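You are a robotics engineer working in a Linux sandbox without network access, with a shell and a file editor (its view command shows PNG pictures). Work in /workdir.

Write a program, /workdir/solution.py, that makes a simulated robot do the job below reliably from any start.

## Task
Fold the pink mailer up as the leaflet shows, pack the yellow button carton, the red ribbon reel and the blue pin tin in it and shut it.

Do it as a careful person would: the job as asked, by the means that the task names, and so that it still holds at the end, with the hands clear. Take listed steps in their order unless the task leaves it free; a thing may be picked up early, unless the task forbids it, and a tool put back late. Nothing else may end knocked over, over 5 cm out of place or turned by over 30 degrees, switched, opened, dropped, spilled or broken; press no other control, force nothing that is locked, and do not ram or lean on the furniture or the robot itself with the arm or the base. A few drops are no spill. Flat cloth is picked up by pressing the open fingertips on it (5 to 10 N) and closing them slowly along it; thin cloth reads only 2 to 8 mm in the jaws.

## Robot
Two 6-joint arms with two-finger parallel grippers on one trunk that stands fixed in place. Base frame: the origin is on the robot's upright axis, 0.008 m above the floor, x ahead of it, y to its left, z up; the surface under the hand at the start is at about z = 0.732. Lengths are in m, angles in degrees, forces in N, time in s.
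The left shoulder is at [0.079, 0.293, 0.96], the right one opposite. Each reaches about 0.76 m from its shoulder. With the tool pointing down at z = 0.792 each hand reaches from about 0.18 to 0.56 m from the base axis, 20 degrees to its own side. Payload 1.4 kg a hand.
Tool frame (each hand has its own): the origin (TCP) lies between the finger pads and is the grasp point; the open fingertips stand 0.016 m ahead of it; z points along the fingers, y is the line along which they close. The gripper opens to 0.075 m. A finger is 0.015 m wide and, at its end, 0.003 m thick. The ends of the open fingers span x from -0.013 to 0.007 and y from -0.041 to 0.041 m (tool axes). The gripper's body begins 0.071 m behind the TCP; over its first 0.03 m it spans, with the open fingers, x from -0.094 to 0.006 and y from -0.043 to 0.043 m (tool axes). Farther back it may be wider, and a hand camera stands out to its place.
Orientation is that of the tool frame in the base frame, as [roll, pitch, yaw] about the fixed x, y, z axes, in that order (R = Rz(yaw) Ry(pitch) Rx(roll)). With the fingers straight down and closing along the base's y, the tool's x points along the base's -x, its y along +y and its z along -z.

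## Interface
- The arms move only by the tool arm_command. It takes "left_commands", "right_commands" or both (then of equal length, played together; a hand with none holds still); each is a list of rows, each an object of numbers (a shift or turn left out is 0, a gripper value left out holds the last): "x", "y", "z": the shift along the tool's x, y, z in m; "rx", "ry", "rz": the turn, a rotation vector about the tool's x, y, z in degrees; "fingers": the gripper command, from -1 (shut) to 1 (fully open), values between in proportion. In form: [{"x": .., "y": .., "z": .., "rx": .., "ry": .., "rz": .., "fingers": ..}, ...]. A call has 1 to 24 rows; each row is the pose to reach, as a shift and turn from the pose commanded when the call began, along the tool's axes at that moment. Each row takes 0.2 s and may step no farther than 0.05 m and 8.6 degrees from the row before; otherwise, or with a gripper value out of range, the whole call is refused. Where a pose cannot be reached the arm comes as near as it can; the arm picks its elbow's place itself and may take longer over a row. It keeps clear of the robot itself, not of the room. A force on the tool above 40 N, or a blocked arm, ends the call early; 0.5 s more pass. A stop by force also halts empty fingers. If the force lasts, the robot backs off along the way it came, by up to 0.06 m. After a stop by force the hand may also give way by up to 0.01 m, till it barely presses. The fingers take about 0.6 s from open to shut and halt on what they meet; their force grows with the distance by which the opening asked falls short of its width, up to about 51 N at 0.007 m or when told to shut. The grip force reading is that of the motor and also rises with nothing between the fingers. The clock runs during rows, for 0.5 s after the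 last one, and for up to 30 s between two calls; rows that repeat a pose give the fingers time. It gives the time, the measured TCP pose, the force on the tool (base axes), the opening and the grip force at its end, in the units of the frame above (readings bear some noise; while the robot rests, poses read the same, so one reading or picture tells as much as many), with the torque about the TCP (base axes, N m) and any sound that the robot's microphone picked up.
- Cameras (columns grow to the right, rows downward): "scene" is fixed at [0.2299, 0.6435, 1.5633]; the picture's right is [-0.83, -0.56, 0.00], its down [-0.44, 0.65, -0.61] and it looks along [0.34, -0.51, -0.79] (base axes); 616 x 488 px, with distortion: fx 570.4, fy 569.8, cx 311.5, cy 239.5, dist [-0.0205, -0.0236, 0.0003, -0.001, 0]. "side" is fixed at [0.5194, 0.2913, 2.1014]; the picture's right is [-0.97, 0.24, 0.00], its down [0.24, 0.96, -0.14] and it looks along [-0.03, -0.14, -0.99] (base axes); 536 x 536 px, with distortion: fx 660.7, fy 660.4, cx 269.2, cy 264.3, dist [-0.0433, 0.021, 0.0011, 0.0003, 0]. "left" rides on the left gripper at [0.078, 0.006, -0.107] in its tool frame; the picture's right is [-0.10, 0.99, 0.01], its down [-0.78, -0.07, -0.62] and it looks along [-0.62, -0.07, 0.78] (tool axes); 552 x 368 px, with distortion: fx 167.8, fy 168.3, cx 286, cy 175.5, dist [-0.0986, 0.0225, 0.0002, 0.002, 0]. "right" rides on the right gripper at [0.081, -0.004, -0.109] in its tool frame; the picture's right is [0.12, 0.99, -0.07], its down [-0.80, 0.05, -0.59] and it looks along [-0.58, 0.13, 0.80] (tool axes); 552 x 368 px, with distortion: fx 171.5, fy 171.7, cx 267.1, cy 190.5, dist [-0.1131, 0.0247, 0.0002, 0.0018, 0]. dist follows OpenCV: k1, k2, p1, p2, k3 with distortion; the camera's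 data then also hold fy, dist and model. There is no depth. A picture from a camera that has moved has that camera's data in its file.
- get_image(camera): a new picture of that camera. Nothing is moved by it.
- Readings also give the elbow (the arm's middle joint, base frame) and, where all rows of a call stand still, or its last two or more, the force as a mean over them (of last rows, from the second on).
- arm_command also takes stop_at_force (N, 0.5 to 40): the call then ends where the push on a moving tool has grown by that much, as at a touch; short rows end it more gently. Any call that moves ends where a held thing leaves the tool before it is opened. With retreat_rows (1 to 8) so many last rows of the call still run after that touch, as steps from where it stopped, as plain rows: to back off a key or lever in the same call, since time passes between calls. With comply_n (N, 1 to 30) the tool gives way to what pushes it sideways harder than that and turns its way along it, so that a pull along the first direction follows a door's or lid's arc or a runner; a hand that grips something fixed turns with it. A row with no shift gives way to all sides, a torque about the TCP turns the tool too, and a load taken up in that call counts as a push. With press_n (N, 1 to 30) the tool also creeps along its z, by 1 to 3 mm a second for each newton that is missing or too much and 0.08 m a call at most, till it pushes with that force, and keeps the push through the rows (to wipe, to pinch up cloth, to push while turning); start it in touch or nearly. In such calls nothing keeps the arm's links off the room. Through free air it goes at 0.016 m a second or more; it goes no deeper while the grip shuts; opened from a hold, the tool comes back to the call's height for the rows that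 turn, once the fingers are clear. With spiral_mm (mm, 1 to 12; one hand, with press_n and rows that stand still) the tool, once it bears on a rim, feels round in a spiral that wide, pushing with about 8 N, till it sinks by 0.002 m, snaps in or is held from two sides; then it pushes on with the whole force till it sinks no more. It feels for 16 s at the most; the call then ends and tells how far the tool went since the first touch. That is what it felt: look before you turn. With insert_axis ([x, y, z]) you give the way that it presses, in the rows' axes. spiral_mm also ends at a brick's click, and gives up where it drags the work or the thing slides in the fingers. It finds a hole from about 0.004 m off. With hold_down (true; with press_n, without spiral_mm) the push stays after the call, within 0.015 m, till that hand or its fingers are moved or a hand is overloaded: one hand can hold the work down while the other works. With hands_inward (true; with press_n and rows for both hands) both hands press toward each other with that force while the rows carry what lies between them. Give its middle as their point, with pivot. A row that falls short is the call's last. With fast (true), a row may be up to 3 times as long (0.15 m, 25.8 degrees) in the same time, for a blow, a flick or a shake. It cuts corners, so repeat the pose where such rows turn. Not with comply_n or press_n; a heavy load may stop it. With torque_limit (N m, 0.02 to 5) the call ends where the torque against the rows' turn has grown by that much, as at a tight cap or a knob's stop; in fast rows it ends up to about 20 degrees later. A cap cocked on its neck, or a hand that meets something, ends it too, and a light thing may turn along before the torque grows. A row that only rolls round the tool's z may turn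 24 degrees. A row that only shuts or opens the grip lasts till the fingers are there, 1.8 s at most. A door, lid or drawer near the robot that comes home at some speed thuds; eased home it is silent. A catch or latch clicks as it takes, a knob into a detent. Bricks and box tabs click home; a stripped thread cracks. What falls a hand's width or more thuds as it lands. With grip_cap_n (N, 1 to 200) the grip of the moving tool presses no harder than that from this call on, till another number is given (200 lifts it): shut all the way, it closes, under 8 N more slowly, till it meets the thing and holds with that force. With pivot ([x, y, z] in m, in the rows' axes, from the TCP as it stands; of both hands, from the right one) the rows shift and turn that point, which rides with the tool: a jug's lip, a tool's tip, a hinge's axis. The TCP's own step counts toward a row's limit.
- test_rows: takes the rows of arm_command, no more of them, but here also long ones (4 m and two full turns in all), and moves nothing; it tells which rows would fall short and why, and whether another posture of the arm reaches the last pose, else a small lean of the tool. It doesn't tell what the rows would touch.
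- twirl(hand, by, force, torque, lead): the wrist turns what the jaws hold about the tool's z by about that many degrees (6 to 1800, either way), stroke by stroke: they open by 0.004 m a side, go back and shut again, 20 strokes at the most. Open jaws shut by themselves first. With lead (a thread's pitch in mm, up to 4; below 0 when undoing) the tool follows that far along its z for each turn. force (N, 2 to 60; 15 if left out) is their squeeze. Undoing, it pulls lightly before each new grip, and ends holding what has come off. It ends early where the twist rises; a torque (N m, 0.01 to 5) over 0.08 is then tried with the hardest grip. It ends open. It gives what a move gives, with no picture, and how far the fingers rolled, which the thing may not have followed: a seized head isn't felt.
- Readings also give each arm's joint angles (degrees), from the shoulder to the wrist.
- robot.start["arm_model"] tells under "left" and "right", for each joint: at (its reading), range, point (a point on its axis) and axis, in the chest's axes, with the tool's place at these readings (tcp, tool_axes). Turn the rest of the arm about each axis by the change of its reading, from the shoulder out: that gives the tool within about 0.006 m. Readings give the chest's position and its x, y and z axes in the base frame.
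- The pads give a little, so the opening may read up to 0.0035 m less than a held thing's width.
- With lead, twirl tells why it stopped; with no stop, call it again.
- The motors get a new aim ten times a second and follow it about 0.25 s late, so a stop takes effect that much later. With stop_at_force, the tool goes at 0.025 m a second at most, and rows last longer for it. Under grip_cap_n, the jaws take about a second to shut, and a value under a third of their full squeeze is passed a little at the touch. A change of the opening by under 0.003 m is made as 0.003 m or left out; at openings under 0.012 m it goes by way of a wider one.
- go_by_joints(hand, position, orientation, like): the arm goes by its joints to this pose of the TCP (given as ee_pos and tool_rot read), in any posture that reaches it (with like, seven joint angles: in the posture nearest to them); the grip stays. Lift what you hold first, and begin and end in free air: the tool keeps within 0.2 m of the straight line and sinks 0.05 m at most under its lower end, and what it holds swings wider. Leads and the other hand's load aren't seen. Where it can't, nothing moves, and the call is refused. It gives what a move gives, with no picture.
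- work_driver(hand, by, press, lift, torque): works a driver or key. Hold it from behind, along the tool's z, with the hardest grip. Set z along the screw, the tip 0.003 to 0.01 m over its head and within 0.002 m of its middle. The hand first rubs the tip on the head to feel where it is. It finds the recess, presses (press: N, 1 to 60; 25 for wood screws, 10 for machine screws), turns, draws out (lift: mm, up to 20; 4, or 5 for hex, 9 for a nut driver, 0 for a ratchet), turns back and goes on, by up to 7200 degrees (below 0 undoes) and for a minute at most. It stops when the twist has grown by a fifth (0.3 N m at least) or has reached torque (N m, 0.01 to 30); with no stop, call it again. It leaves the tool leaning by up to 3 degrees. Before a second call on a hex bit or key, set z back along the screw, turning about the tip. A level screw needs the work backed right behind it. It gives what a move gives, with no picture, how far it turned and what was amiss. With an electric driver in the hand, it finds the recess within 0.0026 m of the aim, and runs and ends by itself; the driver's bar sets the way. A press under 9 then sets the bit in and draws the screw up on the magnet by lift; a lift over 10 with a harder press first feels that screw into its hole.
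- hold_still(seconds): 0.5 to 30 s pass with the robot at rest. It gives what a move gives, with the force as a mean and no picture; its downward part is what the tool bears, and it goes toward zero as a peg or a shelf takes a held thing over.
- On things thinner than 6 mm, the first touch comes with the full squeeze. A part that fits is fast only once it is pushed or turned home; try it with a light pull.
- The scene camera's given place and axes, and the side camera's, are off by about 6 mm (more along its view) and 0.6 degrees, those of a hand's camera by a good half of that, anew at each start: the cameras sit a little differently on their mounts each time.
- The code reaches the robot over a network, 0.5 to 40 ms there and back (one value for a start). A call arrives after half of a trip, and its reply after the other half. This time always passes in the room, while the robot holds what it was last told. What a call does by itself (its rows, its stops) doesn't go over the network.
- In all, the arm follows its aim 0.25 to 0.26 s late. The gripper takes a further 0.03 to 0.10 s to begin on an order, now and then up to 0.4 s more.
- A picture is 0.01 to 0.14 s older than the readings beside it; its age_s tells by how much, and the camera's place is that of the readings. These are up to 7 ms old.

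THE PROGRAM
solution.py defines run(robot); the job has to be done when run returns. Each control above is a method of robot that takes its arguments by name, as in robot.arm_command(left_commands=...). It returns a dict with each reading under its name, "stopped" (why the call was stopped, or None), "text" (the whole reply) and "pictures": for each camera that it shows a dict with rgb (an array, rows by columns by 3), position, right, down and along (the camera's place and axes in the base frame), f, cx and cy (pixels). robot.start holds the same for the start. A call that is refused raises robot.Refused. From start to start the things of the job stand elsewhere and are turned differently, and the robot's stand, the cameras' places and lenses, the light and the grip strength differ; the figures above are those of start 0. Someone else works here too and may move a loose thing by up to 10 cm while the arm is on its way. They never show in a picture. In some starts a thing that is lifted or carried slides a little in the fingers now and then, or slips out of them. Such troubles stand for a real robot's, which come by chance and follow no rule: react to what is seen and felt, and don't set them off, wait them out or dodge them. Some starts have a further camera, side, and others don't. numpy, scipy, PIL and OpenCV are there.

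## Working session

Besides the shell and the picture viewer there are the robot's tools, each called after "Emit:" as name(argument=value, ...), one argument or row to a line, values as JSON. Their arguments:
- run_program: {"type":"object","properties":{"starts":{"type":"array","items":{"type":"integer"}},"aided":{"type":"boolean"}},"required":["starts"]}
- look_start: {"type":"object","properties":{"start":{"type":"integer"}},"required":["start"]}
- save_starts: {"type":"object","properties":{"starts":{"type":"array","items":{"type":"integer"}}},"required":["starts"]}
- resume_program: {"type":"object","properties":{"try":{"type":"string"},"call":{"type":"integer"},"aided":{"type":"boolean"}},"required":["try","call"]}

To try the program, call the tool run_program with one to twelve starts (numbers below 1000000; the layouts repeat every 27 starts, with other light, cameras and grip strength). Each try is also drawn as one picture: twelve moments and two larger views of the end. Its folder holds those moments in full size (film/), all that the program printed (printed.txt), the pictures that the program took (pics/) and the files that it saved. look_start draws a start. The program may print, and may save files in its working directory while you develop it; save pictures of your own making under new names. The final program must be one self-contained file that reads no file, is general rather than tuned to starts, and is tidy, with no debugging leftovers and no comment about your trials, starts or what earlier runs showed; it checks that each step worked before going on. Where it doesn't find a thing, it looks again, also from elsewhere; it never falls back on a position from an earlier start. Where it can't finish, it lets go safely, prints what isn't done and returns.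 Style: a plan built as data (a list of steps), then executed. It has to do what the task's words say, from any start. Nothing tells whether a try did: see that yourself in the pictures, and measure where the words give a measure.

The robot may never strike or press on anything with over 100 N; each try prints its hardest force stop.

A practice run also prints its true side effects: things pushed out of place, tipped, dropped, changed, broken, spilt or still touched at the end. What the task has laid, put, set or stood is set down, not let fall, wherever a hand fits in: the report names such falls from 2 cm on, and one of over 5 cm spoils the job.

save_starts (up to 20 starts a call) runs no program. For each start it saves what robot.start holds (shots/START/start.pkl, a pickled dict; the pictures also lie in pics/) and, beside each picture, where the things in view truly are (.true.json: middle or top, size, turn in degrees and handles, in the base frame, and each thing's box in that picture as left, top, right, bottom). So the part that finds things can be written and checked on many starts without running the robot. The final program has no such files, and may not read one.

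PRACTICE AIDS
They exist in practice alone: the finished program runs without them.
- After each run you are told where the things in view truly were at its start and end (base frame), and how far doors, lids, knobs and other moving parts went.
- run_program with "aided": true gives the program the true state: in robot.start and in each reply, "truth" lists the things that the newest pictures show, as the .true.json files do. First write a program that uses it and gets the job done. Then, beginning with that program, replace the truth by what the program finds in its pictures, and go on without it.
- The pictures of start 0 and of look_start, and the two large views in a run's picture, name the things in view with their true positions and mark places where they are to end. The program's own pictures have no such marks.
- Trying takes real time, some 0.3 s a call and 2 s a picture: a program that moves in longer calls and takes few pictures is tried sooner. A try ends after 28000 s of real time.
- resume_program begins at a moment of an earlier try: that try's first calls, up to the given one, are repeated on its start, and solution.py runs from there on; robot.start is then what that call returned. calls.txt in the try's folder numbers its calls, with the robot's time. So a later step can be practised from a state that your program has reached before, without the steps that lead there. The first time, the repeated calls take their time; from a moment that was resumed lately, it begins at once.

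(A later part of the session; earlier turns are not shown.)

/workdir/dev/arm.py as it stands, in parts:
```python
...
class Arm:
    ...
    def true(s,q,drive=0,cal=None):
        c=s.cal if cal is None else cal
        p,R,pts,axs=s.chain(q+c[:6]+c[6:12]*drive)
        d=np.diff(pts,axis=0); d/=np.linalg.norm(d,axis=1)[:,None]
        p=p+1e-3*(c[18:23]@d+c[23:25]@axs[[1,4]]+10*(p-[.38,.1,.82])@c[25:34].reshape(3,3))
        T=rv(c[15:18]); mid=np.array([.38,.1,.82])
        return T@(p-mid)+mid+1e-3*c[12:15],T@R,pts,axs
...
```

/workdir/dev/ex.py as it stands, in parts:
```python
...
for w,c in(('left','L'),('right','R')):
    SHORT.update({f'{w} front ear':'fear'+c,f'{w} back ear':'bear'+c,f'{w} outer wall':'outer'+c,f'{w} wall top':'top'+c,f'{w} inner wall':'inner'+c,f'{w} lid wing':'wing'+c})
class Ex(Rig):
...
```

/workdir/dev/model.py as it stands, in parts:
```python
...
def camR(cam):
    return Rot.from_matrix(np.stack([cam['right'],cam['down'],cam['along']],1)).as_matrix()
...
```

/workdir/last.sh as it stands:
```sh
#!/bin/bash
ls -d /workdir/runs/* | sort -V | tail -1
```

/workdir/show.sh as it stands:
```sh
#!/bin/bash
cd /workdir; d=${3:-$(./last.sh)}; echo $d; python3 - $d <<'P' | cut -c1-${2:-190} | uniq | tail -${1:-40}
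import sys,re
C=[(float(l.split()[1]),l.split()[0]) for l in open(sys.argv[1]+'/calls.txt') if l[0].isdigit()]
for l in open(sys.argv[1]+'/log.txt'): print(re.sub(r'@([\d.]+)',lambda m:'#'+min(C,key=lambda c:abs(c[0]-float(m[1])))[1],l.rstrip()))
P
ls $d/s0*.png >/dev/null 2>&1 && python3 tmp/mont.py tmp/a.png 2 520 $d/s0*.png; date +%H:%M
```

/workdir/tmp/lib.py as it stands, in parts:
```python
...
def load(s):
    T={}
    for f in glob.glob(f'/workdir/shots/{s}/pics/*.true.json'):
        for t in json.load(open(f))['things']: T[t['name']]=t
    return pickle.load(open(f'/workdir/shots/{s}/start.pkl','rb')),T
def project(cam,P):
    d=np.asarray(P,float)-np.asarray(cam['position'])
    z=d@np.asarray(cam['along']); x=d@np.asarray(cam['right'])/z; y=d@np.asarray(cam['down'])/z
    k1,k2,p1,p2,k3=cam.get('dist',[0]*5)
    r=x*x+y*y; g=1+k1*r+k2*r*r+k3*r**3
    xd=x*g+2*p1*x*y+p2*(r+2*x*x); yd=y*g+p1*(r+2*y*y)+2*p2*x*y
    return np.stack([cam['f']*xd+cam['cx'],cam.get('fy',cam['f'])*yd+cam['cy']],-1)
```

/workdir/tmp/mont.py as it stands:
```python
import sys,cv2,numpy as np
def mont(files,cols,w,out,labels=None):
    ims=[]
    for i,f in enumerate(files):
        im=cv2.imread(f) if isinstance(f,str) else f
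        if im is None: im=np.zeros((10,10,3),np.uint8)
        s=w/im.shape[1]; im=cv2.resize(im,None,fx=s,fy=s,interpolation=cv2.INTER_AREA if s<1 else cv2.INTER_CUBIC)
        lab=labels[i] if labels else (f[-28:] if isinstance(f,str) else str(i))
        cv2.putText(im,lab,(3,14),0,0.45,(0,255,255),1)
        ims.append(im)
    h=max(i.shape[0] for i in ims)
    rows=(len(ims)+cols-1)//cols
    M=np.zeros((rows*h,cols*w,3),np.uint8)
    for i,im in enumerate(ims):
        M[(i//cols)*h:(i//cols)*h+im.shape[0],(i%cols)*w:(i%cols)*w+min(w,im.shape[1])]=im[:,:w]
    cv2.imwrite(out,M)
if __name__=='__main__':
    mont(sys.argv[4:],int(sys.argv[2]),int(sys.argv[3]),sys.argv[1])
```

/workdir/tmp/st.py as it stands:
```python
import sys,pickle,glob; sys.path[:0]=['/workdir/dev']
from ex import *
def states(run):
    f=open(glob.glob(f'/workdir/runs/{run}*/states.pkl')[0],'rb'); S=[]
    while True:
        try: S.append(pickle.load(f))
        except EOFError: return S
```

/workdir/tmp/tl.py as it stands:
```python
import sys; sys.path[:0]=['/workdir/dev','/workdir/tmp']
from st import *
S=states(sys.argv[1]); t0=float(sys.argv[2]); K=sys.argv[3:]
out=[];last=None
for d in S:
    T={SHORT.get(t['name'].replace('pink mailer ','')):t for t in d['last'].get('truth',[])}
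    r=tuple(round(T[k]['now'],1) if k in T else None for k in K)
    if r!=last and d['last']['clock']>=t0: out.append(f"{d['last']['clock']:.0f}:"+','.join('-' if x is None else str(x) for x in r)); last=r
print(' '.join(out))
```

```bash
cd /workdir && ./show.sh 18
```

```text
/workdir/runs/088_start7
rel #429 c -1,1,0 1,0 tuck=102 | r 35,-3,200 e1,2,3 F-0,-1,-2 g70
stop #435 c -1,1,0 1,0  | l -68,8,29 e-2,-0,-1 F-1,1,3 g0
10 [ 1. -0. -2.] #439 c -1,1,0 0,0 lid=10 tuck=110 | r 18,-5,157 e-5,0,-2 F5,1,1 g43
20 [-2. -1. -3.] #443 c -2,2,0 0,0 lid=11 tuck=120 | r 15,-4,147 e5,1,3 F2,-1,2 g44
30 [-1.  1. -5.] #444 c -3,1,0 0,0 lid=23 | r -0,-4,135 e1,1,4 F4,1,3 g44
40 [ 0.  2. -6.] #445 c -3,1,0 -1,0 lid=37 | r -15,-4,120 e-4,1,1 F4,1,4 g44
50 [ 2.  2. -7.] #446 c -3,1,0 -1,0 lid=48 tuck=122 | r -23,-4,105 e-4,1,-1 F2,2,4 g44
60 JAM[12.  2.  4.] #450 c -4,0,0 -1,0 lid=63 | r -30,-6,86 e-4,-1,-5 F-3,-1,3 g44
70 [-0. -1. -3.] #451 c 2,1,0 -1,0 lid=68 | r -27,-5,77 e4,0,0 F1,-0,4 g44
in #451 c 2,1,0 -1,0  | r -27,-5,77 e4,0,0 F1,-0,4 g44
open #454 c -4,-5,0 -2,0 lid=79 tuck=101 | r -55,-10,76 e3,-5,-3 F-2,-1,4 g72
84 #455 c -5,-5,0 -3,0 lid=87 wingR=89 | r -63,-11,67 e3,-6,-6 F2,-1,4 g72
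down #456 c -5,-4,0 -3,0 lid=92 | r -66,-9,59 e6,-4,-2 F-1,-6,16 g72
down #457 c -5,-4,0 -3,0  | r -67,-11,57 e5,-6,-4 F-1,-5,20 g72
80 #459 c -5,-4,0 -3,0  | r -66,-4,80 e5,1,1 F0,0,-3 g72
60 #460 c -5,-4,0 -3,0  | r -58,-4,111 e1,1,1 F0,0,-2 g72
40 #461 c -5,-4,0 -3,0  | r -37,-5,134 e-0,-0,-1 F-4,-1,-0 g72
end #462 c -5,-4,0 -3,0  | r -38,-6,133 e-1,-1,-2 F-3,-2,-0 g72
15:12
```

```bash
cd /workdir && grep -c heard runs/088_start7/log.txt; python3 tmp/tl.py 088 562 lid tuck back front; python3 - <<'P'
import sys; sys.path[:0]=['/workdir/dev','/workdir/tmp']
from st import *
S=states('088')
for d in S[-8:]: print(d['last']['clock'],[l for l in d['last']['text'].split('\n') if 'hear' in l or 'click' in l])
P
```

```text
0
564:79.3,101.0,91.2,89.8 564:87.3,101.0,91.2,89.6 565:91.5,100.8,91.2,89.5 566:91.5,100.8,91.3,89.5 574:91.1,100.8,91.2,89.5 576:91.0,100.8,91.2,89.5
561.8 []
563.5 []
564.5 []
565.4 []
566.2 []
573.9 []
575.2 []
576.5 []
```

View /workdir/tmp/a.png

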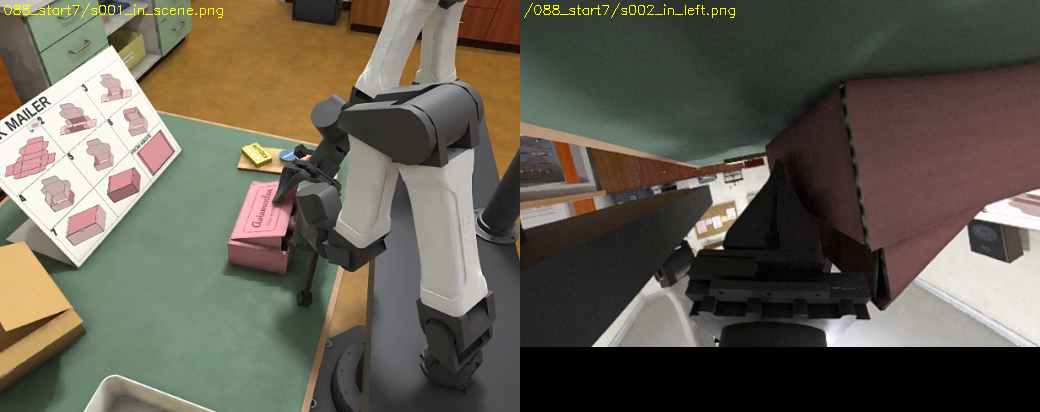

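```bash
cd /workdir && ls runs/088_start7/pics | tail -8 && python3 tmp/mont.py tmp/a.png 2 520 $(ls runs/088_start7/pics/*scene.png | tail -1) $(ls runs/088_start7/pics/*right.png | tail -1)
```

```text
516_scene.json
516_scene.png
517_side.json
517_side.png
518_left.json
518_left.png
519_right.json
519_right.png
```

View /workdir/tmp/a.png

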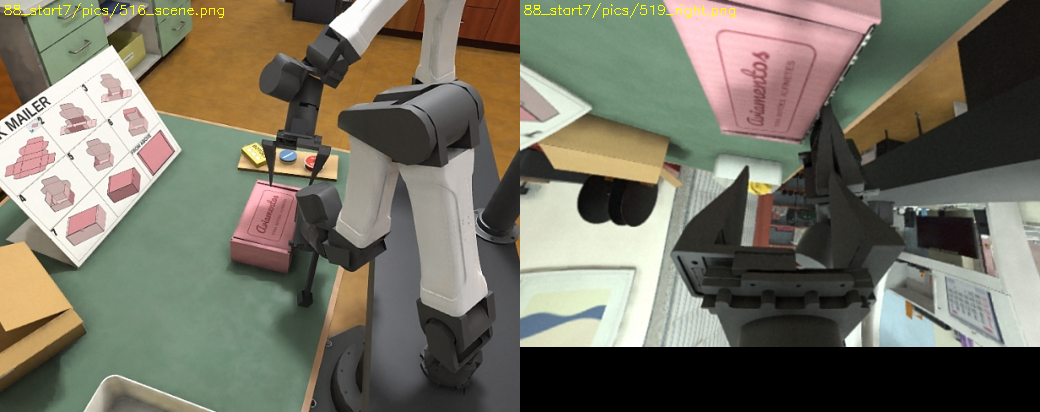

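```bash
cd /workdir && python3 - <<'P'
import sys; sys.path[:0]=['/workdir/dev','/workdir/tmp']
from st import *
S=states('088')
for d in S:
    if 555<d['last']['clock']<562:
        a=d['arm']['right']; print(d['last']['clock'],'goal',a.goal,'q-g',a.q-a.goal,'load',a.load,'push',a.push.round(),'F',a.force,d['last']['left_wrist_force'])
P
```

```text
555.7 goal [ 32.2  23.1 105.1  25.2  48.7 -48.3] q-g [ 0.1 -0.2 -0.7  0.6 -0.3 -0.3] load [ 0.3  1.5  0.4  3.3 -0.7  0.6] push [ 1. -1.  1. -1.  1.  1.] F [4.1 1.  3. ] [-1.1, 1.8, 2.0]
556.6 goal [ 35.5  17.2 118.2   9.5  55.2 -48.2] q-g [ 0.1 -0.2 -0.2  0.8 -1.  -0. ] load [ 0.2  1.6  0.8  3.  -0.4  0.8] push [ 1. -1.  1. -1.  1.  1.] F [3.7 1.1 3.6] [-0.6, 0.6, 2.0]
557.5 goal [ 39.2  13.8 129.7  -6.2  62.2 -49.1] q-g [ 0.3 -0.  -0.1  0.7 -0.4 -0.1] load [0.2 1.6 0.9 2.5 0.3 0.9] push [ 1. -1.  1. -1.  1. -1.] F [2.4 1.5 4. ] [-0.1, 1.3, 1.6]
558.7 goal [ 43.1  14.  139.5 -23.   69.6 -51.2] q-g [ 0.8  0.5  0.8 -0.7  0.6  0.2] load [0.  1.6 0.9 2.1 0.7 0.9] push [ 1.  1.  1. -1.  1. -1.] F [0.9 0.7 3.9] [-0.7, 0.9, 1.6]
559.4 goal [ 43.1  14.  139.5 -23.   69.6 -51.2] q-g [ 0.6  0.6  0.8 -0.8  0.6  0.2] load [-0.4  1.4  0.5  2.5  0.5  0.7] push [ 1.  1.  1. -1.  1. -1.] F [-1.4 -0.5  4.9] [-0.7, 0.3, 1.7]
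560.1 goal [ 43.1  14.  139.5 -23.   69.6 -51.2] q-g [ 0.5  0.6  0.8 -0.8  0.5  0.1] load [-0.6  1.  -0.   3.   0.2  0.6] push [ 1.  1.  1. -1.  1. -1.] F [-2.7 -0.7  3.3] [-0.9, 0.1, 2.6]
560.8 goal [ 43.1  14.  139.5 -23.   69.6 -51.2] q-g [ 0.5  0.5  0.8 -0.8  0.5  0.2] load [-0.9  0.7 -0.5  3.4  0.   0.6] push [ 1.  1.  1. -1.  1. -1.] F [-3.1 -0.8  3. ] [-0.7, 0.9, 1.5]
561.8 goal [ 47.1  18.6 147.2 -41.7  77.2 -54.3] q-g [-0.6  0.2 -1.1  1.5 -0.8  0.3] load [-0.9  0.7 -0.6  3.5  0.1  0.6] push [ 1.  1.  1. -1.  1. -1.] F [ 1.1 -0.3  4. ] [-0.9, 2.0, 0.9]
```

```bash
cd /workdir && cat tmp/flatfit.py tmp/offcal.py tmp/lib.py tmp/st.py; cat runs/005_start7/solution.py; ls tmp/*.py | tr '\n' ' '; ls runs | wc -l; du -sh runs
```

```text
import sys; sys.path[:0]=['/workdir/tmp','/workdir/dev']
import pickle
from kin import *; from model import *; from mont import mont
NM,SP,SN,FREE,SLIT=edge_samples(0.003)
k=FREE; NM,SP,SN,SLIT=NM[k],SP[k]+[0,0,HALF],SN[k],SLIT[k]
def measure(cam,P,N,rng):
    im=cv2.GaussianBlur(cam['rgb'].astype(np.float32),(0,0),0.6)
    q=project(cam,P); T=project(cam,P+0.001*np.cross([0,0,1],N))-q; o=project(cam,P+0.001*N)-q
    n=np.c_[T[:,1],-T[:,0]]; n/=np.linalg.norm(n,axis=1)[:,None]+1e-9; sc=(n*o).sum(1); n*=np.sign(sc)[:,None]
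    t=np.arange(-rng-3,rng+3.01,0.5); pr=sample(im,q[:,None]+t[None,:,None]*n[:,None])
    ins=pr[:,:-12]; outs=pr[:,12:]; g=pr[:,5:-7,0]-pr[:,7:-5,0]; t=t[6:-6]
    ok=(ins[...,0]>1.08*ins[...,1])&(ins[...,2]>0.93*ins[...,1])&(outs[...,1]>1.08*outs[...,0])&(outs[...,1]>45)
    s=g*ok; i=np.clip(s.argmax(1),1,len(t)-2); r=np.arange(len(q))
    a,b,c=g[r,i-1],g[r,i],g[r,i+1]; d=t[i]+0.5*np.clip(0.5*(a-c)/(a-2*b+c-1e-6),-1,1)
    H,W=im.shape[:2]; good=(s[r,i]>8)&(q[:,0]>3)&(q[:,0]<W-4)&(q[:,1]>3)&(q[:,1]<H-4)
    return q+d[:,None]*n,n,good,np.abs(sc)
def fit(cam,P,N):
    R,p=camR(cam),np.array(cam['position'])
    for rng in (30,24,16,12,8,5,3,3,2):
        m,n,good,sc=measure(moved(cam,R,p),P,N,rng)
        for it in range(3):
            f=lambda x:((project(moved(cam,Rot.from_rotvec(x[:3]).as_matrix()@R,p+x[3:]),P[good])-m[good])*n[good]).sum(1)
            r=f(np.zeros(6)); J=np.stack([(f(e*1e-5)-r)/1e-5 for e in np.eye(6)],1); w=1/(1+(r/(rng/5))**2)
            x=-np.linalg.solve(J.T@(J*w[:,None])+np.diag([1e3]*3+[1e4]*3)*rng,J.T@(w*r)); R=Rot.from_rotvec(x[:3]).as_matrix()@R; p=p+x[3:]
    res=np.full(len(P),np.nan); res[good]=-r/sc[good]
    return R,p,good.sum(),np.median(np.abs(r)),np.where(sc>0.7,res,np.nan),np.linalg.inv(J.T@(J*w[:,None])+np.eye(6))
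def mailer_truth(tr):
    T={t['name']:t for t in tr}; c=np.array(T['pink mailer']['centre']); a=T['pink mailer']['yaw']+90
    return rot([0,0,1],a),c
if __name__=='__main__':
  np.set_printoptions(precision=1,suppress=True,linewidth=200); allres=[];data={};ims=[]
  for st in (7,11):
    s,out=pickle.load(open(f'runs/005_start{st}/out.pkl','rb')); RM,c=mailer_truth(s['truth']); P=SP@RM.T+c; N=SN@RM.T
    for i,r in enumerate(out):
        if 'pic' not in r or (st==11 and i>168): continue
        cam=r['pic']; R,p,n,med,res,C=fit(cam,P,N); h=r['h']; R0=camR(cam)
        dR=R@R0.T; tcp=np.array(r['o'][h+'_ee_pos']); tt=p+dR@(tcp-cam['position'])
        if i%4==0: print(st,h,n,round(med,2),Rot.from_matrix(dR).as_rotvec(degrees=True),1000*(tt-tcp))
        if n>100 and med<0.6: allres.append(res); data.setdefault((st,h),[]).append((r['o'],cam,R,p,C,r['p'],r['R']))
        im=cam['rgb'][...,::-1].copy()
        for q in project(moved(cam,R,p),P): cv2.circle(im,(int(q[0]+.5),int(q[1]+.5)),0,(255,0,0),-1)
        ims.append(im)
  pickle.dump(data,open('tmp/cal.pkl','wb')); print({k:len(v) for k,v in data.items()})
  import warnings; warnings.simplefilter('ignore')
  m=np.nanmedian(allres,0); 
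  im=np.full((1300,1450,3),255,np.uint8); f=lambda p:(int(725-p[1]*3000),int(910-p[0]*3000))
  for k,v in PANELS.items(): cv2.polylines(im,[np.array([f(p) for p in v[3]])],True,(150,150,150))
  for p,n,d in zip(SP,SN,m):
      if np.isfinite(d): cv2.line(im,f(p),f(p+n*d*0.01),(0,0,255))
  cv2.imwrite('tmp/a.png',im)
import sys; sys.path[:0]=['/workdir/tmp','/workdir/dev']
import pickle
from arm import *
np.set_printoptions(precision=2,suppress=True,linewidth=200)
data=pickle.load(open('tmp/cal.pkl','rb')); out={}
s,_=pickle.load(open('runs/005_start7/out.pkl','rb'))
for h in('left','right'):
    a=Arm(s,h); obs=[]
    for o,cam,R,p,C,pc,Rc in data[7,h]:
        q=np.array(o[h+'_joint angles'])[JOINTS]; qc,_=a.solve(pc,Rc,q,a.chain); Rt=Rm(o[h+'_tool_rot']); pt=np.array(o[h+'_ee_pos'])
        W=np.linalg.cholesky(np.linalg.inv(C*.3+np.diag([1e-5]*3+[5e-7]*3))).T
        obs.append((q,np.clip(qc-q,-.5,.5)*2,Rt.T@camR(cam),Rt.T@(cam['position']-pt),R,p,W))
    print(calibrate(a,obs),a.cal); out[h]=a.cal
pickle.dump(out,open('tmp/cal7.pkl','wb'))
import json,glob,pickle,numpy as np,cv2
def load(s):
    T={}
    for f in glob.glob(f'/workdir/shots/{s}/pics/*.true.json'):
        for t in json.load(open(f))['things']: T[t['name']]=t
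    return pickle.load(open(f'/workdir/shots/{s}/start.pkl','rb')),T
def project(cam,P):
    d=np.asarray(P,float)-np.asarray(cam['position'])
    z=d@np.asarray(cam['along']); x=d@np.asarray(cam['right'])/z; y=d@np.asarray(cam['down'])/z
    k1,k2,p1,p2,k3=cam.get('dist',[0]*5)
    r=x*x+y*y; g=1+k1*r+k2*r*r+k3*r**3
    xd=x*g+2*p1*x*y+p2*(r+2*x*x); yd=y*g+p1*(r+2*y*y)+2*p2*x*y
    return np.stack([cam['f']*xd+cam['cx'],cam.get('fy',cam['f'])*yd+cam['cy']],-1)
import sys,pickle,glob; sys.path[:0]=['/workdir/dev']
from ex import *
def states(run):
    f=open(glob.glob(f'/workdir/runs/{run}*/states.pkl')[0],'rb'); S=[]
    while True:
        try: S.append(pickle.load(f))
        except EOFError: return S
import sys; sys.path[:0]=['/workdir/dev']
import os, time, numpy as np, cv2, pickle
from kin import *
def run(robot):
    s=robot.start; rng=np.random.default_rng(1)
    T={t['name']:t for t in s['truth']}; c=np.array(T['pink mailer']['centre'])
    cmd={h:(np.array(s[h+'_ee_pos']),Rm(s[h+'_tool_rot'])) for h in('left','right')}
    out=[]
    def go(h,p,R,step=0.03,wait=0):
        p0,R0=cmd[h]; d=R0.T@(p-p0); w=Rot.from_matrix(R0.T@R).as_rotvec(degrees=True)
        n=int(max(np.linalg.norm(d)/step,np.linalg.norm(w)/7))+1
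        rows=[dict(zip(['x','y','z','rx','ry','rz'],(np.r_[d,w]*min(1,(i+1)/n)).tolist()),fingers=-1) for i in range(n+wait)]
        o=robot.arm_command(**{h+'_commands':rows}); cmd[h]=(p,R)
        out.append(dict(h=h,p=p,R=R,o=o)); return o
    D=Rm([180,0,180])
    park={'left':(np.array([0.25,0.5,1.0]),D),'right':(np.array([0.25,-0.4,1.0]),D)}
    for h in park: go(h,*park[h])
    out[-1]['fixed']={k:robot.get_image(camera=k)['pictures'][k] for k in('scene','side')}
    for h in('left','right'):
        K=Kin(s,h); n=0
        while n<24:
            p=c+[rng.uniform(-.1,.1),rng.uniform(-.15,.15),rng.uniform(0.04,0.16)]
            az=np.degrees(np.arctan2(*(p-K.pt[0])[1::-1]))
            R=rot([0,0,1],az)@rot([0,1,0],-rng.uniform(-10,35))@rot([1,0,0],rng.uniform(-25,25))@rot([0,0,1],rng.uniform(-90,90))@D
            q,e=K.ik(p,R)
            if e>1e-3 or (np.minimum(q-K.rng[:,0],K.rng[:,1]-q)<6).any(): continue
            n+=1
            go(h,p,R); go(h,p,R); go(h,p,R,wait=3)
            out[-1]['pic']=robot.get_image(camera=h)['pictures'][h]
        for j in range(6):
            for dq in (1,1,1,-.5,-.5,-.5,-.5,-.5,-.5):
                q[j]+=dq; go(h,*K.fk(q),wait=2)
        go(h,p+[0,0,0.1],R); go(h,*park[h])
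    pickle.dump((s,out),open('out.pkl','wb'))
tmp/arm_v1.py tmp/calfit.py tmp/calfit2.py tmp/calfit3.py tmp/crop.py tmp/dry.py tmp/flatfit.py tmp/fric.py tmp/kp.py tmp/lib.py tmp/maps.py tmp/marg.py tmp/mont.py tmp/offcal.py tmp/plot.py tmp/r.py tmp/st.py tmp/t1.py tmp/tl.py tmp/wt.py 89
787M	runs
```

```bash
cd /workdir && cat runs/069_start7/solution.py runs/070_start7/solution.py runs/080_start7/solution.py; cut -c1-150 runs/069_start7/log.txt | head -60; for r in runs/0[6-8]*; do echo -n "$(basename $r):$(ls $r/pics 2>/dev/null | grep -c png) "; done; cat runs/081_start7/pics/450_left.json
```

```text
import sys; sys.path[:0]=['/workdir/dev']
from ops import *
def run(robot):
    g=Ex(robot); g.setup('/workdir/tmp/cal7.pkl')
    drag(g,.38,.06); park(g,'right')
    for k in range(4):
        prise(g,'left',(59,100,0),X,hand(-90,0,-5),61,50,70,grip=18)
        if g.ang.get('back',99)>12: break
    else: return
    for k in range(4):
        prise(g,'left',(-59,50,0),-X,hand(-90,0,8),62.3,40)
        if g.ang.get('front',99)>12: break
    else: return
    front_wall(g); back_wall(g)
    ear(g,'left',1); ear(g,'left',-1); leave(g,'right'); hold(g,'left',SIDE_HOLD)
    ear(g,'right',1); ear(g,'right',-1); park(g,'right'); leave(g,'left'); g.look('ears')
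import sys; sys.path[:0]=['/workdir/dev']
from ops import *
def run(robot):
    g=resume(robot,'069')
    front_wall(g)
    if g.ang.get('front',99)<75: return
    back_wall(g)
    ear(g,'left',1); ear(g,'left',-1); leave(g,'right'); hold(g,'left',SIDE_HOLD)
    ear(g,'right',1); ear(g,'right',-1); park(g,'right'); leave(g,'left'); g.look('ears')
import sys; sys.path[:0]=['/workdir/dev']
from ops import *
def run(robot):
    g=resume(robot,'070'); h='left'
    clamp(g,'right'); seat(g,'right'); nudge(g,'left')
    if not flap(g,'left'): return
    unclamp(g,'right'); clamp(g,'left'); flap(g,'right'); unclamp(g,'left'); g.look('end')
 @0.0 c 348,94,741 11,0  |
drag @7.2 c -20,14,0 9,0  | l -36,138,-1 e-36,13,-1 F-5,5,10 g0 r 3,-121,2 e3,4,2 F2,1,2 g0
drag @9.2 c -23,9,0 4,0  | l -41,131,-0 e-41,6,-0 F-6,3,8 g0 r 5,-124,2 e5,1,2 F2,0,3 g0
drag @10.0 c -21,5,0 2,0  | l -38,126,-1 e-38,1,-1 F-5,1,7 g0 r 8,-127,2 e8,-2,2 F2,-2,4 g0
up @13.8 c 0,2,0 2,0  | l 3,125,42 e3,-0,2 F-1,-0,-2 g0 r 1,-124,41 e1,1,1 F1,0,-2 g0
prise @26.3 c -0,-2,0 3,0  | l 75,99,18 e1,-1,-8 F4,1,14 g54
rel @28.8 c -6,-4,0 6,0  | l 92,101,51 e5,1,1 F-4,2,1 g70
prise @38.2 c 1,-1,0 5,0 back=3 | l 72,99,19 e-2,-1,-6 F-0,0,18 g53
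rel @40.8 c -0,-1,0 6,0  | l 96,100,50 e8,-0,0 F-3,2,-0 g70
prise @50.0 c -3,-2,0 6,0 back=50 bearL=5 | l 75,100,21 e1,-0,-5 F3,1,15 g56
rel @55.0 c -4,-2,0 6,0 back=20 bearL=1 | l 95,98,52 e7,-2,2 F-3,2,1 g70
prise @65.8 c 0,0,0 6,0 front=40 | l -83,51,18 e-5,1,-4 F-2,1,18 g58
rel @71.0 c 1,-0,0 6,0 front=18 | l -95,51,49 e-4,1,-1 F3,-1,-2 g75
over 11 170 @95.6 c 14,-3,0 13,0 front=74 | r -24,-42,9 e-20,-17,-27 F-8,-0,3 g40
rel @98.2 c 14,-2,0 13,0 front=42 | r -55,-23,100 e2,2,2 F0,-1,-2 g50
over 6 145 @130.4 c 0,0,0 13,0 back=144 bearL=-19 bearR=-19 lid=2 | l 15,32,36 e-9,2,0 F4,2,8 g0
rel @135.8 c 0,0,0 13,0 back=83 bearR=-5 | l 133,191,175 e0,1,-0 F-4,-1,-0 g0
ear @143.1 c 0,0,0 13,0 bearL=-4 | l 44,131,19 e2,-2,1 F-2,1,1 g74
ear30 @144.4 c 0,0,0 13,0 bearL=21 wingL=-2 | l 16,129,21 e5,-1,3 F4,-0,-2 g62
ear90 @146.6 c 1,-0,0 13,0 bearL=24 | l 33,126,23 e32,31,8 F-2,15,12 g35
ear150 @148.7 c 22,-14,3 3,2 bearL=30 outerL=-6 outerR=2 topL=5 | l 75,106,30 e41,51,16 F-5,16,12 g14
rel @156.9 c -4,-8,0 13,0 bearL=15 outerL=-0 outerR=0 topL=1 | l 4,131,78 e4,-1,3 F-0,-1,-1 g40
ear @160.5 c 0,0,0 13,0 fearL=-4 | l -101,150,11 e-9,18,-7 F-3,6,3 g0
ear30 @162.5 c 12,-2,0 9,0  | l -90,155,9 e-36,24,-9 F-8,4,5 g20
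ear90 @164.2 c 20,-5,0 6,0 fearL=-1 | l -94,153,4 e-49,58,-14 F-7,11,8 g56
ear150 @166.3 c 20,-6,0 6,0 front=13 | l -100,137,3 e-49,84,-15 F-6,13,3 g34
rel @174.5 c 37,-10,0 0,0 front=34 | l -46,131,81 e1,-2,3 F-0,-1,-2 g58
ear @188.5 c 0,0,0 0,0 back=79 | r 43,-135,18 e1,-3,-0 F-3,-3,3 g73
ear30 @189.8 c 0,0,0 0,0 bearR=18 | r 16,-132,20 e4,-3,3 F4,-2,-1 g62
ear90 @191.4 c 1,1,0 0,0 bearR=25 | r 26,-127,23 e26,-32,8 F-6,-12,10 g35
ear150 @193.5 c 30,16,8 12,2 bearR=43 innerR=2 outerL=-2 outerR=-12 topL=5 topR=8 | r 73,-98,33 e38,-43,19 F-5,-14,9 g12
rel @201.8 c 22,15,0 9,0 bearL=13 bearR=38 outerL=-0 outerR=-0 topL=1 topR=1 | r 3,-131,76 e3,2,1 F-0,1,-2 g39
ear @205.5 c 0,0,0 9,0 fearR=-3 | r -94,-146,13 e-2,-14,-5 F-3,-5,1 g0
ear30 @207.0 c 0,0,0 9,0 fearR=-1 | r -47,-129,19 e6,1,1 F-4,-0,1 g20
ear90 @208.8 c 0,0,0 9,0  | r -44,-89,18 e2,5,-0 F-5,-1,1 g57
ear150 @210.7 c 0,0,0 9,0 back=83 | r -57,-48,17 e-7,5,-1 F-4,-2,1 g27
rel @218.9 c -1,0,0 9,0  | r -45,-131,80 e2,2,2 F-1,1,-3 g59
ears @224.8 c -1,0,0 9,0  | l -2,188,131 e-2,-2,1 F3,-0,-0 g0
060_start7:0 061_start7:4 062_start7:0 063_start7:0 064_start7:28 065_start7:0 066_start7:22 067_start7:50 068_start7:26 069_start7:28 070_start7:24 071_start7:18 072_start7:1 073_start7:5 074_start7:9 075_start7:9 076_start7:5 077_start7:5 078_start7:5 079_start7:13 080_start7:17 081_start7:23 082_start7:29 083_start7:25 084_start7:21 085_start7:12 086_start7:14 087_start7:14 088_start7:14 {"position": [0.3366, 0.2274, 0.9999], "right": [-0.8044, 0.2573, -0.5355], "down": [0.3698, 0.9223, -0.1123], "along": [0.465, -0.2884, -0.837], "f": 182.4, "cx": 281.0, "cy": 182.2, "fy": 182.7, "dist": [-0.0749, 0.0321, 0.0014, 0.0008, 0], "model": "radial", "age_s": 0.044}
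```

```bash
cd /workdir && cat tmp/maps.py; python3 - <<'P'
import sys; sys.path[:0]=['/workdir/dev','/workdir/tmp']
from lib import *
for s in range(27):
    st,T=load(s); f=lambda n,o=0:('%3d %4d %4d'%(T[n]['centre'][0]*1000,T[n]['centre'][1]*1000,(T[n]['yaw']+o+90)%180-90)) if n in T else ' '*13
    print('%2d'%s,f('pink mailer',90),'|',f('notions board',90),'|',f('yellow button carton'),'|',f('red ribbon reel')[:8],'|',f('blue pin tin')[:8],'side' in st['pictures'],np.round(st['pictures']['scene']['position'],1))
P
```

```text
import sys; sys.path[:0]=['/workdir/tmp','/workdir/dev']
from lib import load
from model import *
from kin import rot
cx,cy,yaw=map(float,sys.argv[1:4])
S=4.0 # mm/px
xs=np.arange(0.95,0.05,-S/1000); ys=np.arange(0.7,-0.4,-S/1000)
tiles=[]
for s in range(27):
    st,T=load(s); z=T['pink mailer']['centre'][2]
    G=np.stack([*np.meshgrid(xs,ys,indexing='ij'),np.full((len(xs),len(ys)),z)],-1)
    cam=st['pictures'].get('side',st['pictures']['scene'])
    if abs(cam['along'][2])<abs(st['pictures']['scene']['along'][2]): cam=st['pictures']['scene']
    q=project({k:(np.array(v) if isinstance(v,list) else v) for k,v in cam.items()},G).astype(np.float32)
    im=cv2.remap(cam['rgb'],q[...,0],q[...,1],cv2.INTER_LINEAR)[...,::-1].copy()
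    f=lambda p:np.c_[(0.7-p[:,1])*1000/S,(0.95-p[:,0])*1000/S].astype(np.int32)
    for k,v in PANELS.items(): cv2.polylines(im,[f(v[3]@rot([0,0,1],yaw).T+[cx,cy,0])],True,(255,0,0))
    cv2.putText(im,str(s),(3,15),0,.5,(0,255,255),2); tiles.append(im)
tiles+=[tiles[0]*0]*(30-len(tiles))
cv2.imwrite('tmp/a.png',np.vstack([np.hstack(tiles[i:i+6]) for i in range(0,30,6)]))
 0 378  192  -12 | 429 -112    7 | 511 -102   46 | 351 -118 | 424 -130 True [0.2 0.6 1.6]
 1 348  169   24 | 483 -120    6 | 399 -129   -8 | 487 -105 | 550 -132 True [0.1 0.7 1.4]
 2 405  257   31 |               | 556  -42  -40 | 399 -123 | 475  -63 True [0.1 0.7 1.5]
 3 313  127   23 | 359 -154  -25 | 428 -195  -60 | 293 -126 | 347 -159 True [-0.   1.   1.6]
 4 410  110   -6 | 472 -235    3 | 528 -243   69 | 454 -218 | 363 -253 True [-0.7  1.   1.7]
 5 387  133  -10 | 382 -157   20 | 310 -183  -65 | 465 -143 | 367 -157 True [0.3 0.8 1.3]
 6 451  136   17 |               | 698 -179   75 | 535 -164 | 607 -198 True [-0.1  0.9  1.6]
 7 348   94   11 | 373 -232    3 | 457 -227  -44 | 307 -225 | 376 -238 True [0.3 0.6 1.5]
 8 358  214  -21 | 389  -67    3 | 476  -58   56 | 314  -66 | 384  -85 True [0.1 0.7 1.5]
 9 430  134    3 |               | 417 -137  -24 | 561 -151 | 483 -173 True [0.  1.3 1.8]
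10 402  138  -14 | 421 -147   28 | 510  -96  -52 | 338 -173 | 409 -143 True [0.3 0.6 1.5]
11 331  151   -1 |               | 486 -178    4 | 299 -206 | 389 -201 True [0.3 0.6 1.5]
12 373   41   16 |               | 544 -279   28 | 389 -329 | 469 -297 True [0.3 0.5 1.6]
13 364  246   -3 | 409 -105   12 | 498  -85  -62 | 328 -121 | 395 -131 True [0.1 1.2 1.5]
14 328  175   11 | 421 -108    1 | 494 -106   56 | 328 -105 | 426  -86 True [0.1 0.8 1.3]
15 366  208   11 | 443 -107  -10 | 532 -127  -68 | 347  -77 | 413 -114 True [-0.1  0.9  1.7]
16 389  140    6 | 419 -164    0 | 512 -166  -68 | 335 -176 | 405 -172 True [-0.2  0.7  2.2]
17 374   52   25 |               | 405 -229   83 | 560 -220 | 469 -194 True [ 0.3 -0.7  1.3]
18 429  195  -11 |               | 521  -60   70 | 687  -58 | 616  -74 True [ 0.4 -0.8  1.4]
19 379  203  -12 | 506  -58   16 | 596  -30   18 | 409  -75 | 482  -56 True [-0.1 -0.7  2.1]
20 413  133  -41 | 353 -135  -15 | 419 -159  -68 | 278 -122 | 351 -122 True [0.2 0.7 1.4]
21 468   69   10 | 489 -210   -1 | 567 -220   10 | 472 -220 | 418 -189 True [0.4 0.8 1.4]
22 341   90  -21 | 419 -224    0 | 490 -220   21 | 336 -217 | 406 -246 True [0.2 0.7 1.4]
23 468  202   30 |               | 589  -66   69 | 389 -115 | 493 -114 True [0.5 0.8 1.4]
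24 472  167   -1 |               | 399 -132   -5 | 473 -148 | 557 -185 True [ 0.3 -0.6  1.7]
25 401  124   -4 |               | 638 -203  -52 | 468 -184 | 563 -222 True [0.3 0.6 1.5]
26 465   47  -13 |               | 434 -251  -24 | 598 -246 | 517 -233 True [ 0.2 -0.6  1.7]
```

```bash
mkdir -p /workdir/src && cd /workdir && cat > src/a_geometry.py <<'P'
"""Folds the pink mailer, packs the carton, the reel and the tin in it and shuts it.

Lengths are in millimetres and angles in degrees. Hand poses are written in the mailer's own
frame: u toward the lid, v to the left, w up, from the middle of its base. They are given for
the left hand and mirrored for the right one.
"""
from dataclasses import dataclass, field, replace
from itertools import product

import cv2
import numpy as np
from numpy import interp
from numpy.linalg import norm

X, Y, Z = np.eye(3)
HANDS = ('left', 'right')
OTHER = {'left': 'right', 'right': 'left'}


class Trouble(Exception):
    """A step did not go as it should."""


# ---------------------------------------------------------------- geometry

def unit(v):
    return v / (norm(v, axis=-1, keepdims=True) + 1e-12)


def dot(a, b):
    return (a * b).sum(-1)


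def cross(a, b):
    return a[..., [1, 2, 0]] * b[..., [2, 0, 1]] - a[..., [2, 0, 1]] * b[..., [1, 2, 0]]


def rotation(vector):
    return cv2.Rodrigues(np.radians(np.asarray(vector, float)))[0]


def rot(axis, angle):
    return rotation(axis * angle)


def turn(matrix):
    """The rotation vector of a matrix."""
    sine = (matrix - matrix.T)[[2, 0, 1], [1, 2, 0]] / 2
    return unit(sine) * np.degrees(np.arctan2(norm(sine), (np.trace(matrix) - 1) / 2))


def jacobian(function, x, step=1e-3):
    y = function(x)
    return y, np.stack([(function(x + step * e) - y) / step for e in np.eye(len(x))], -1)
P
cat > src/c_mailer.py <<'P'
from a_geometry import *


# ---------------------------------------------------------------- the mailer

HALF_CARD = 1.5


def die_cut():
    """name -> (parent, point on the crease, crease axis, outline), all on the flat blank."""
    def both(half):
        return half + [(u, -v) for u, v in reversed(half)]

    panels = {
        'base': (None, 0 * X, Z, both([(-59, 93.3), (59, 93.3)])),
        'front': ('base', -59 * X, Y,
                  both([(-59, 90), (-121.3, 90), (-121.3, 10.5), (-113.8, 7.5), (-110.6, 1)])),
        'back': ('base', 59 * X, -Y, both([(59, 90), (122.2, 90)])),
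        'lid': ('back', 122.2 * X, -Y, both([(122.2, 82), (236.8, 82)])),
        'tuck': ('lid', 236.8 * X, -Y,
                 both([(236.8, 77), (273, 76.6), (282.5, 73.3), (289.8, 66.5), (293.2, 57)]))}
    for side, sign in zip(HANDS, (1, -1)):
        for name, parent, outline in (
                ('front ear', 'front', [(-62.5, 90), (-62.5, 139.5), (-66, 143), (-103.6, 143),
                                        (-117.7, 118), (-119.3, 90)]),
                ('back ear', 'back', [(62.5, 90), (62.5, 139.5), (66, 143), (104.5, 143),
                                      (118.5, 118), (120.3, 90)]),
                ('outer', 'base', [(-60.5, 93.3), (-60.5, 156.4), (60.5, 156.4), (60.5, 93.3)]),
                ('top', f'{side} outer', [(-56, 156.4), (-56, 163), (56, 163), (56, 156.4)]),
                ('inner', f'{side} top', [(-56, 163), (-53.4, 222.7), (53.4, 222.7), (56, 163)]),
                ('wing', 'lid', [(125, 82), (127, 92), (133.5, 103.3), (147, 118), (172.6, 134.6),
                                 (211.6, 134.6), (229.8, 82)])):
            panels[f'{side} {name}'] = (parent, sign * outline[0][1] * Y, sign * X,
                                        [(u, sign * v) for u, v in outline])
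    return panels


class Blank:
    """The panels' shapes: which panel lies where, and points along all their edges."""

    def __init__(self):
        panels = die_cut()
        self.names = list(panels)
        self.creases = [(self.names.index(parent), point, axis)
                        for parent, point, axis, _ in panels.values() if parent]
        self.carries = np.eye(len(panels), dtype=bool)
        for i, (parent, _, _) in enumerate(self.creases, 1):
            self.carries[:, i] |= self.carries[:, parent]
        self.chart = np.full((1280, 1280), 255, np.uint8)
        edges = []
        for i, (_, _, _, outline) in enumerate(panels.values()):
            cv2.fillPoly(self.chart, [np.int32(np.round(2 * np.array(outline))) + 640], i)
            corners = np.c_[outline, np.zeros(len(outline))]
            sides = np.roll(corners, -1, 0) - corners
            up = unit(cross(corners, sides).sum(0))
            for corner, side in zip(corners, sides):
                count = int(norm(side) / 4)
                edges += [(i, corner + (k + .5) / count * side, cross(unit(side), up))
                          for k in range(count)]
        panel, point, normal = map(np.array, zip(*edges))
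        plain = (abs(point[:, 1]) < 222) | (abs(abs(point[:, 0]) - 31) > 15)
        self.panel, self.point, self.normal = panel[plain], point[plain], normal[plain]
        self.cut = self.panel_at(self.point + 1.5 * self.normal) == 255

    def panel_at(self, points):
        cells = np.clip(2 * points[..., :2] + 640.5, 0, 1279).astype(int)
        return self.chart[cells[..., 1], cells[..., 0]]


BLANK = Blank()


@dataclass
class Mailer:
    """Where the mailer is, and how far each crease is folded."""
    origin: np.ndarray
    yaw: float
    folds: dict = field(default_factory=lambda: dict.fromkeys(BLANK.names[1:], 0.))

    def folded(self, folds):
        return replace(self, folds={**self.folds, **folds})

    def frames(self):
        """For each panel, the turn and the shift that take it from the flat blank to the room."""
        turns, shifts = [rot(Z, self.yaw)], [self.origin]
        for (parent, point, axis), angle in zip(BLANK.creases, self.folds.values()):
            turns.append(turns[parent] @ rot(axis, angle))
            shifts.append(shifts[parent] + (turns[parent] - turns[-1]) @ point)
        return np.array(turns), np.array(shifts)

    def place(self, panels, points):
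        turns, shifts = self.frames()
        return dot(turns[panels], points[:, None]) + shifts[panels]

    def first_hit(self, eye, points):
        """The panel seen from the eye toward each point; -1 where there is none."""
        turns, shifts = self.frames()
        start = (eye - shifts)[:, None] @ turns
        rays = (points - eye) @ turns
        reach = (HALF_CARD * np.sign(start[..., 2]) - start[..., 2]) / (rays[..., 2] + 1e-9)
        hit = BLANK.panel_at(start + reach[..., None] * rays) == np.arange(len(turns))[:, None]
        hit &= reach > 0
        return np.where(hit.any(0), np.where(hit, reach, np.inf).argmin(0), -1)
P
cat > tmp/dataset.py <<'P'
# folded-state pictures of start 7 with truth, from the old runs
import sys,json,glob,os; sys.path[:0]=['/workdir/dev','/workdir/tmp']
from st import *
NAME={'front':'front','back':'back','lid':'lid','tuck':'tuck'}
for w,c in(('left','L'),('right','R')): NAME.update({'fear'+c:w+' front ear','bear'+c:w+' back ear','outer'+c:w+' outer','top'+c:w+' top','inner'+c:w+' inner','wing'+c:w+' wing'})
out=[]
for run in('067','069','070','071','079','080','081','082','084','086','088'):
    d=glob.glob(f'/workdir/runs/{run}*')[0]; S=states(run); C={int(l.split()[0]):float(l.split()[1]) for l in open(d+'/calls.txt') if l[0].isdigit()}
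    calls=[(float(l.split()[1]),l) for l in open(d+'/calls.txt') if l[0].isdigit() and 'get_image' in l]
    F=sorted(glob.glob(d+'/pics/*.png')); F=[f for f in F if not os.path.basename(f).startswith('000')]
    groups=[]
    for f,(t,l) in zip(F[::-1],calls[::-1]):
        if not groups or groups[-1][0]-t>2: groups.append([t,[]])
        groups[-1][1].append(f)
    for t,fs in groups[::-1]:
        B=[s for s in S if s['last']['clock']<=t+.01]; A=[s for s in S if s['last']['clock']>t+.01]
        if not B or not A or len(fs)<4: continue
        b,a=B[-1],A[0]
        if a['tilt']>1: continue
        pics={}
        for f in fs[:4]:
            n=f.split('_')[-1][:-4]; cam=json.load(open(f[:-4]+'.json')); cam['rgb']=cv2.imread(f)[...,::-1].copy(); R,p=camR(cam),np.array(cam['position'])
            if n in b['arm']:
                m=b['arm'][n]; pt,Rt=m.read; P,Q=m.true(m.q,m.push)[:2]; R,p=Q@rv(m.cal[40:43])@Rt.T@R,P+Q@(Rt.T@(p-pt)+1e-3*m.cal[37:40])
            pics[n]=(cam,R,p*1000)
        arms={h:[x*k for x,k in zip(m.true(m.q,m.push),(1000,1,1000,1))]+[m.width] for h,m in b['arm'].items()}
        out.append(dict(tag=f'{run}@{t:.0f}',pics=pics,arms=arms,c=a['c']*1000,yaw=a['yaw'],ang={NAME[k]:v for k,v in a['ang'].items()}))
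pickle.dump(out,open('/workdir/tmp/folded.pkl','wb')); print(len(out),[o['tag'] for o in out])
P
python3 tmp/dataset.py
```

```text
41 ['067@140', '067@148', '067@154', '067@172', '067@176', '067@192', '067@196', '067@220', '067@224', '067@240', '067@243', '069@136', '069@157', '069@175', '069@202', '069@219', '070@148', '070@172', '070@198', '070@228', '070@252', '071@278', '071@309', '079@278', '079@325', '080@278', '080@324', '080@394', '081@429', '081@454', '081@498', '082@430', '082@462', '082@505', '082@512', '084@437', '084@478', '084@505', '084@512', '086@541', '088@541']
```

```bash
cd /workdir && cat > tmp/t2.py <<'P'
import sys,pickle; sys.path[:0]=['/workdir/src','/workdir/tmp']
from c_mailer import *
from lib import load,project
np.set_printoptions(precision=2,suppress=True,linewidth=200)
def feat(rgb):
    L=np.log(cv2.GaussianBlur(rgb.astype(np.float32),(0,0),.8)+6); return np.dstack([L[...,0]-L[...,1],L[...,2]-L[...,1],L[...,0]])
for s in range(0,27,2):
    st,T=load(s); m=Mailer(np.array(T['pink mailer']['centre'])*1000,T['pink mailer']['yaw']+90); row=[]
    for n,c in st['pictures'].items():
        q=project(c,m.place(BLANK.panel,BLANK.point*.7)/1000).astype(int); H,W=c['rgb'].shape[:2]; q=q[(q>0).all(1)&(q<[W,H]).all(1)]
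        f=feat(c['rgb'])[q[:,1],q[:,0]]; f=f[f[:,0]>.1]; row.append(np.median(f,0))
    print(s,*row)
D={d['tag']:d for d in pickle.load(open('/workdir/tmp/folded.pkl','rb'))}
rows=[]
for t,n in(('070@198','left'),('084@512','left'),('084@512','right')):
    rgb=D[t]['pics'][n][0]['rgb']; f=feat(rgb)
    rows.append(np.hstack([rgb[...,::-1],cv2.applyColorMap(np.uint8(np.clip(f[...,0]*200,0,255)),cv2.COLORMAP_JET),cv2.applyColorMap(np.uint8(np.clip(f[...,1]*400+128,0,255)),cv2.COLORMAP_JET)]))
cv2.imwrite('/workdir/tmp/a.png',cv2.resize(np.vstack(rows),None,fx=.8,fy=.8,interpolation=cv2.INTER_AREA))
P
python3 tmp/t2.py
```

```text
0 [ 0.2  -0.01  5.4 ] [0.21 0.11 5.54] [0.23 0.08 5.48] [0.33 0.1  5.34]
2 [0.31 0.11 5.41] [0.22 0.18 5.14] [0.29 0.13 5.37] [0.26 0.12 5.29]
4 [0.23 0.13 5.31] [0.3  0.07 5.29] [0.32 0.11 5.52] [0.32 0.05 5.41]
6 [0.24 0.05 5.4 ] [0.2  0.04 5.29] [0.21 0.06 5.39] [0.29 0.06 5.39]
8 [0.2  0.12 5.38] [0.15 0.01 5.44] [0.22 0.08 5.3 ] [0.25 0.13 5.34]
10 [0.26 0.04 5.54] [0.27 0.07 5.51] [0.31 0.03 5.47] [0.21 0.01 5.45]
12 [0.25 0.01 5.4 ] [0.22 0.09 5.38] [0.29 0.17 5.35] [0.17 0.05 5.35]
14 [0.32 0.   5.36] [0.24 0.15 5.56] [ 0.13 -0.01  5.48] [0.27 0.12 5.42]
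16 [0.21 0.1  5.22] [0.29 0.06 5.27] [0.2  0.09 5.15] [0.25 0.03 5.2 ]
18 [0.29 0.04 5.5 ] [ 0.19 -0.02  5.41] [0.21 0.01 5.48] [0.33 0.02 5.4 ]
20 [0.19 0.07 5.4 ] [ 0.17 -0.03  5.48] [ 0.28 -0.04  5.43] [0.3  0.02 5.29]
22 [0.25 0.11 5.5 ] [0.19 0.15 5.45] [0.26 0.12 5.51] [0.3  0.16 5.42]
24 [0.24 0.02 5.53] [0.23 0.11 5.48] [0.16 0.08 5.56] [0.26 0.14 5.51]
26 [0.24 0.11 5.19] [0.24 0.13 5.5 ] [0.26 0.1  5.47] [0.19 0.13 5.4 ]
```

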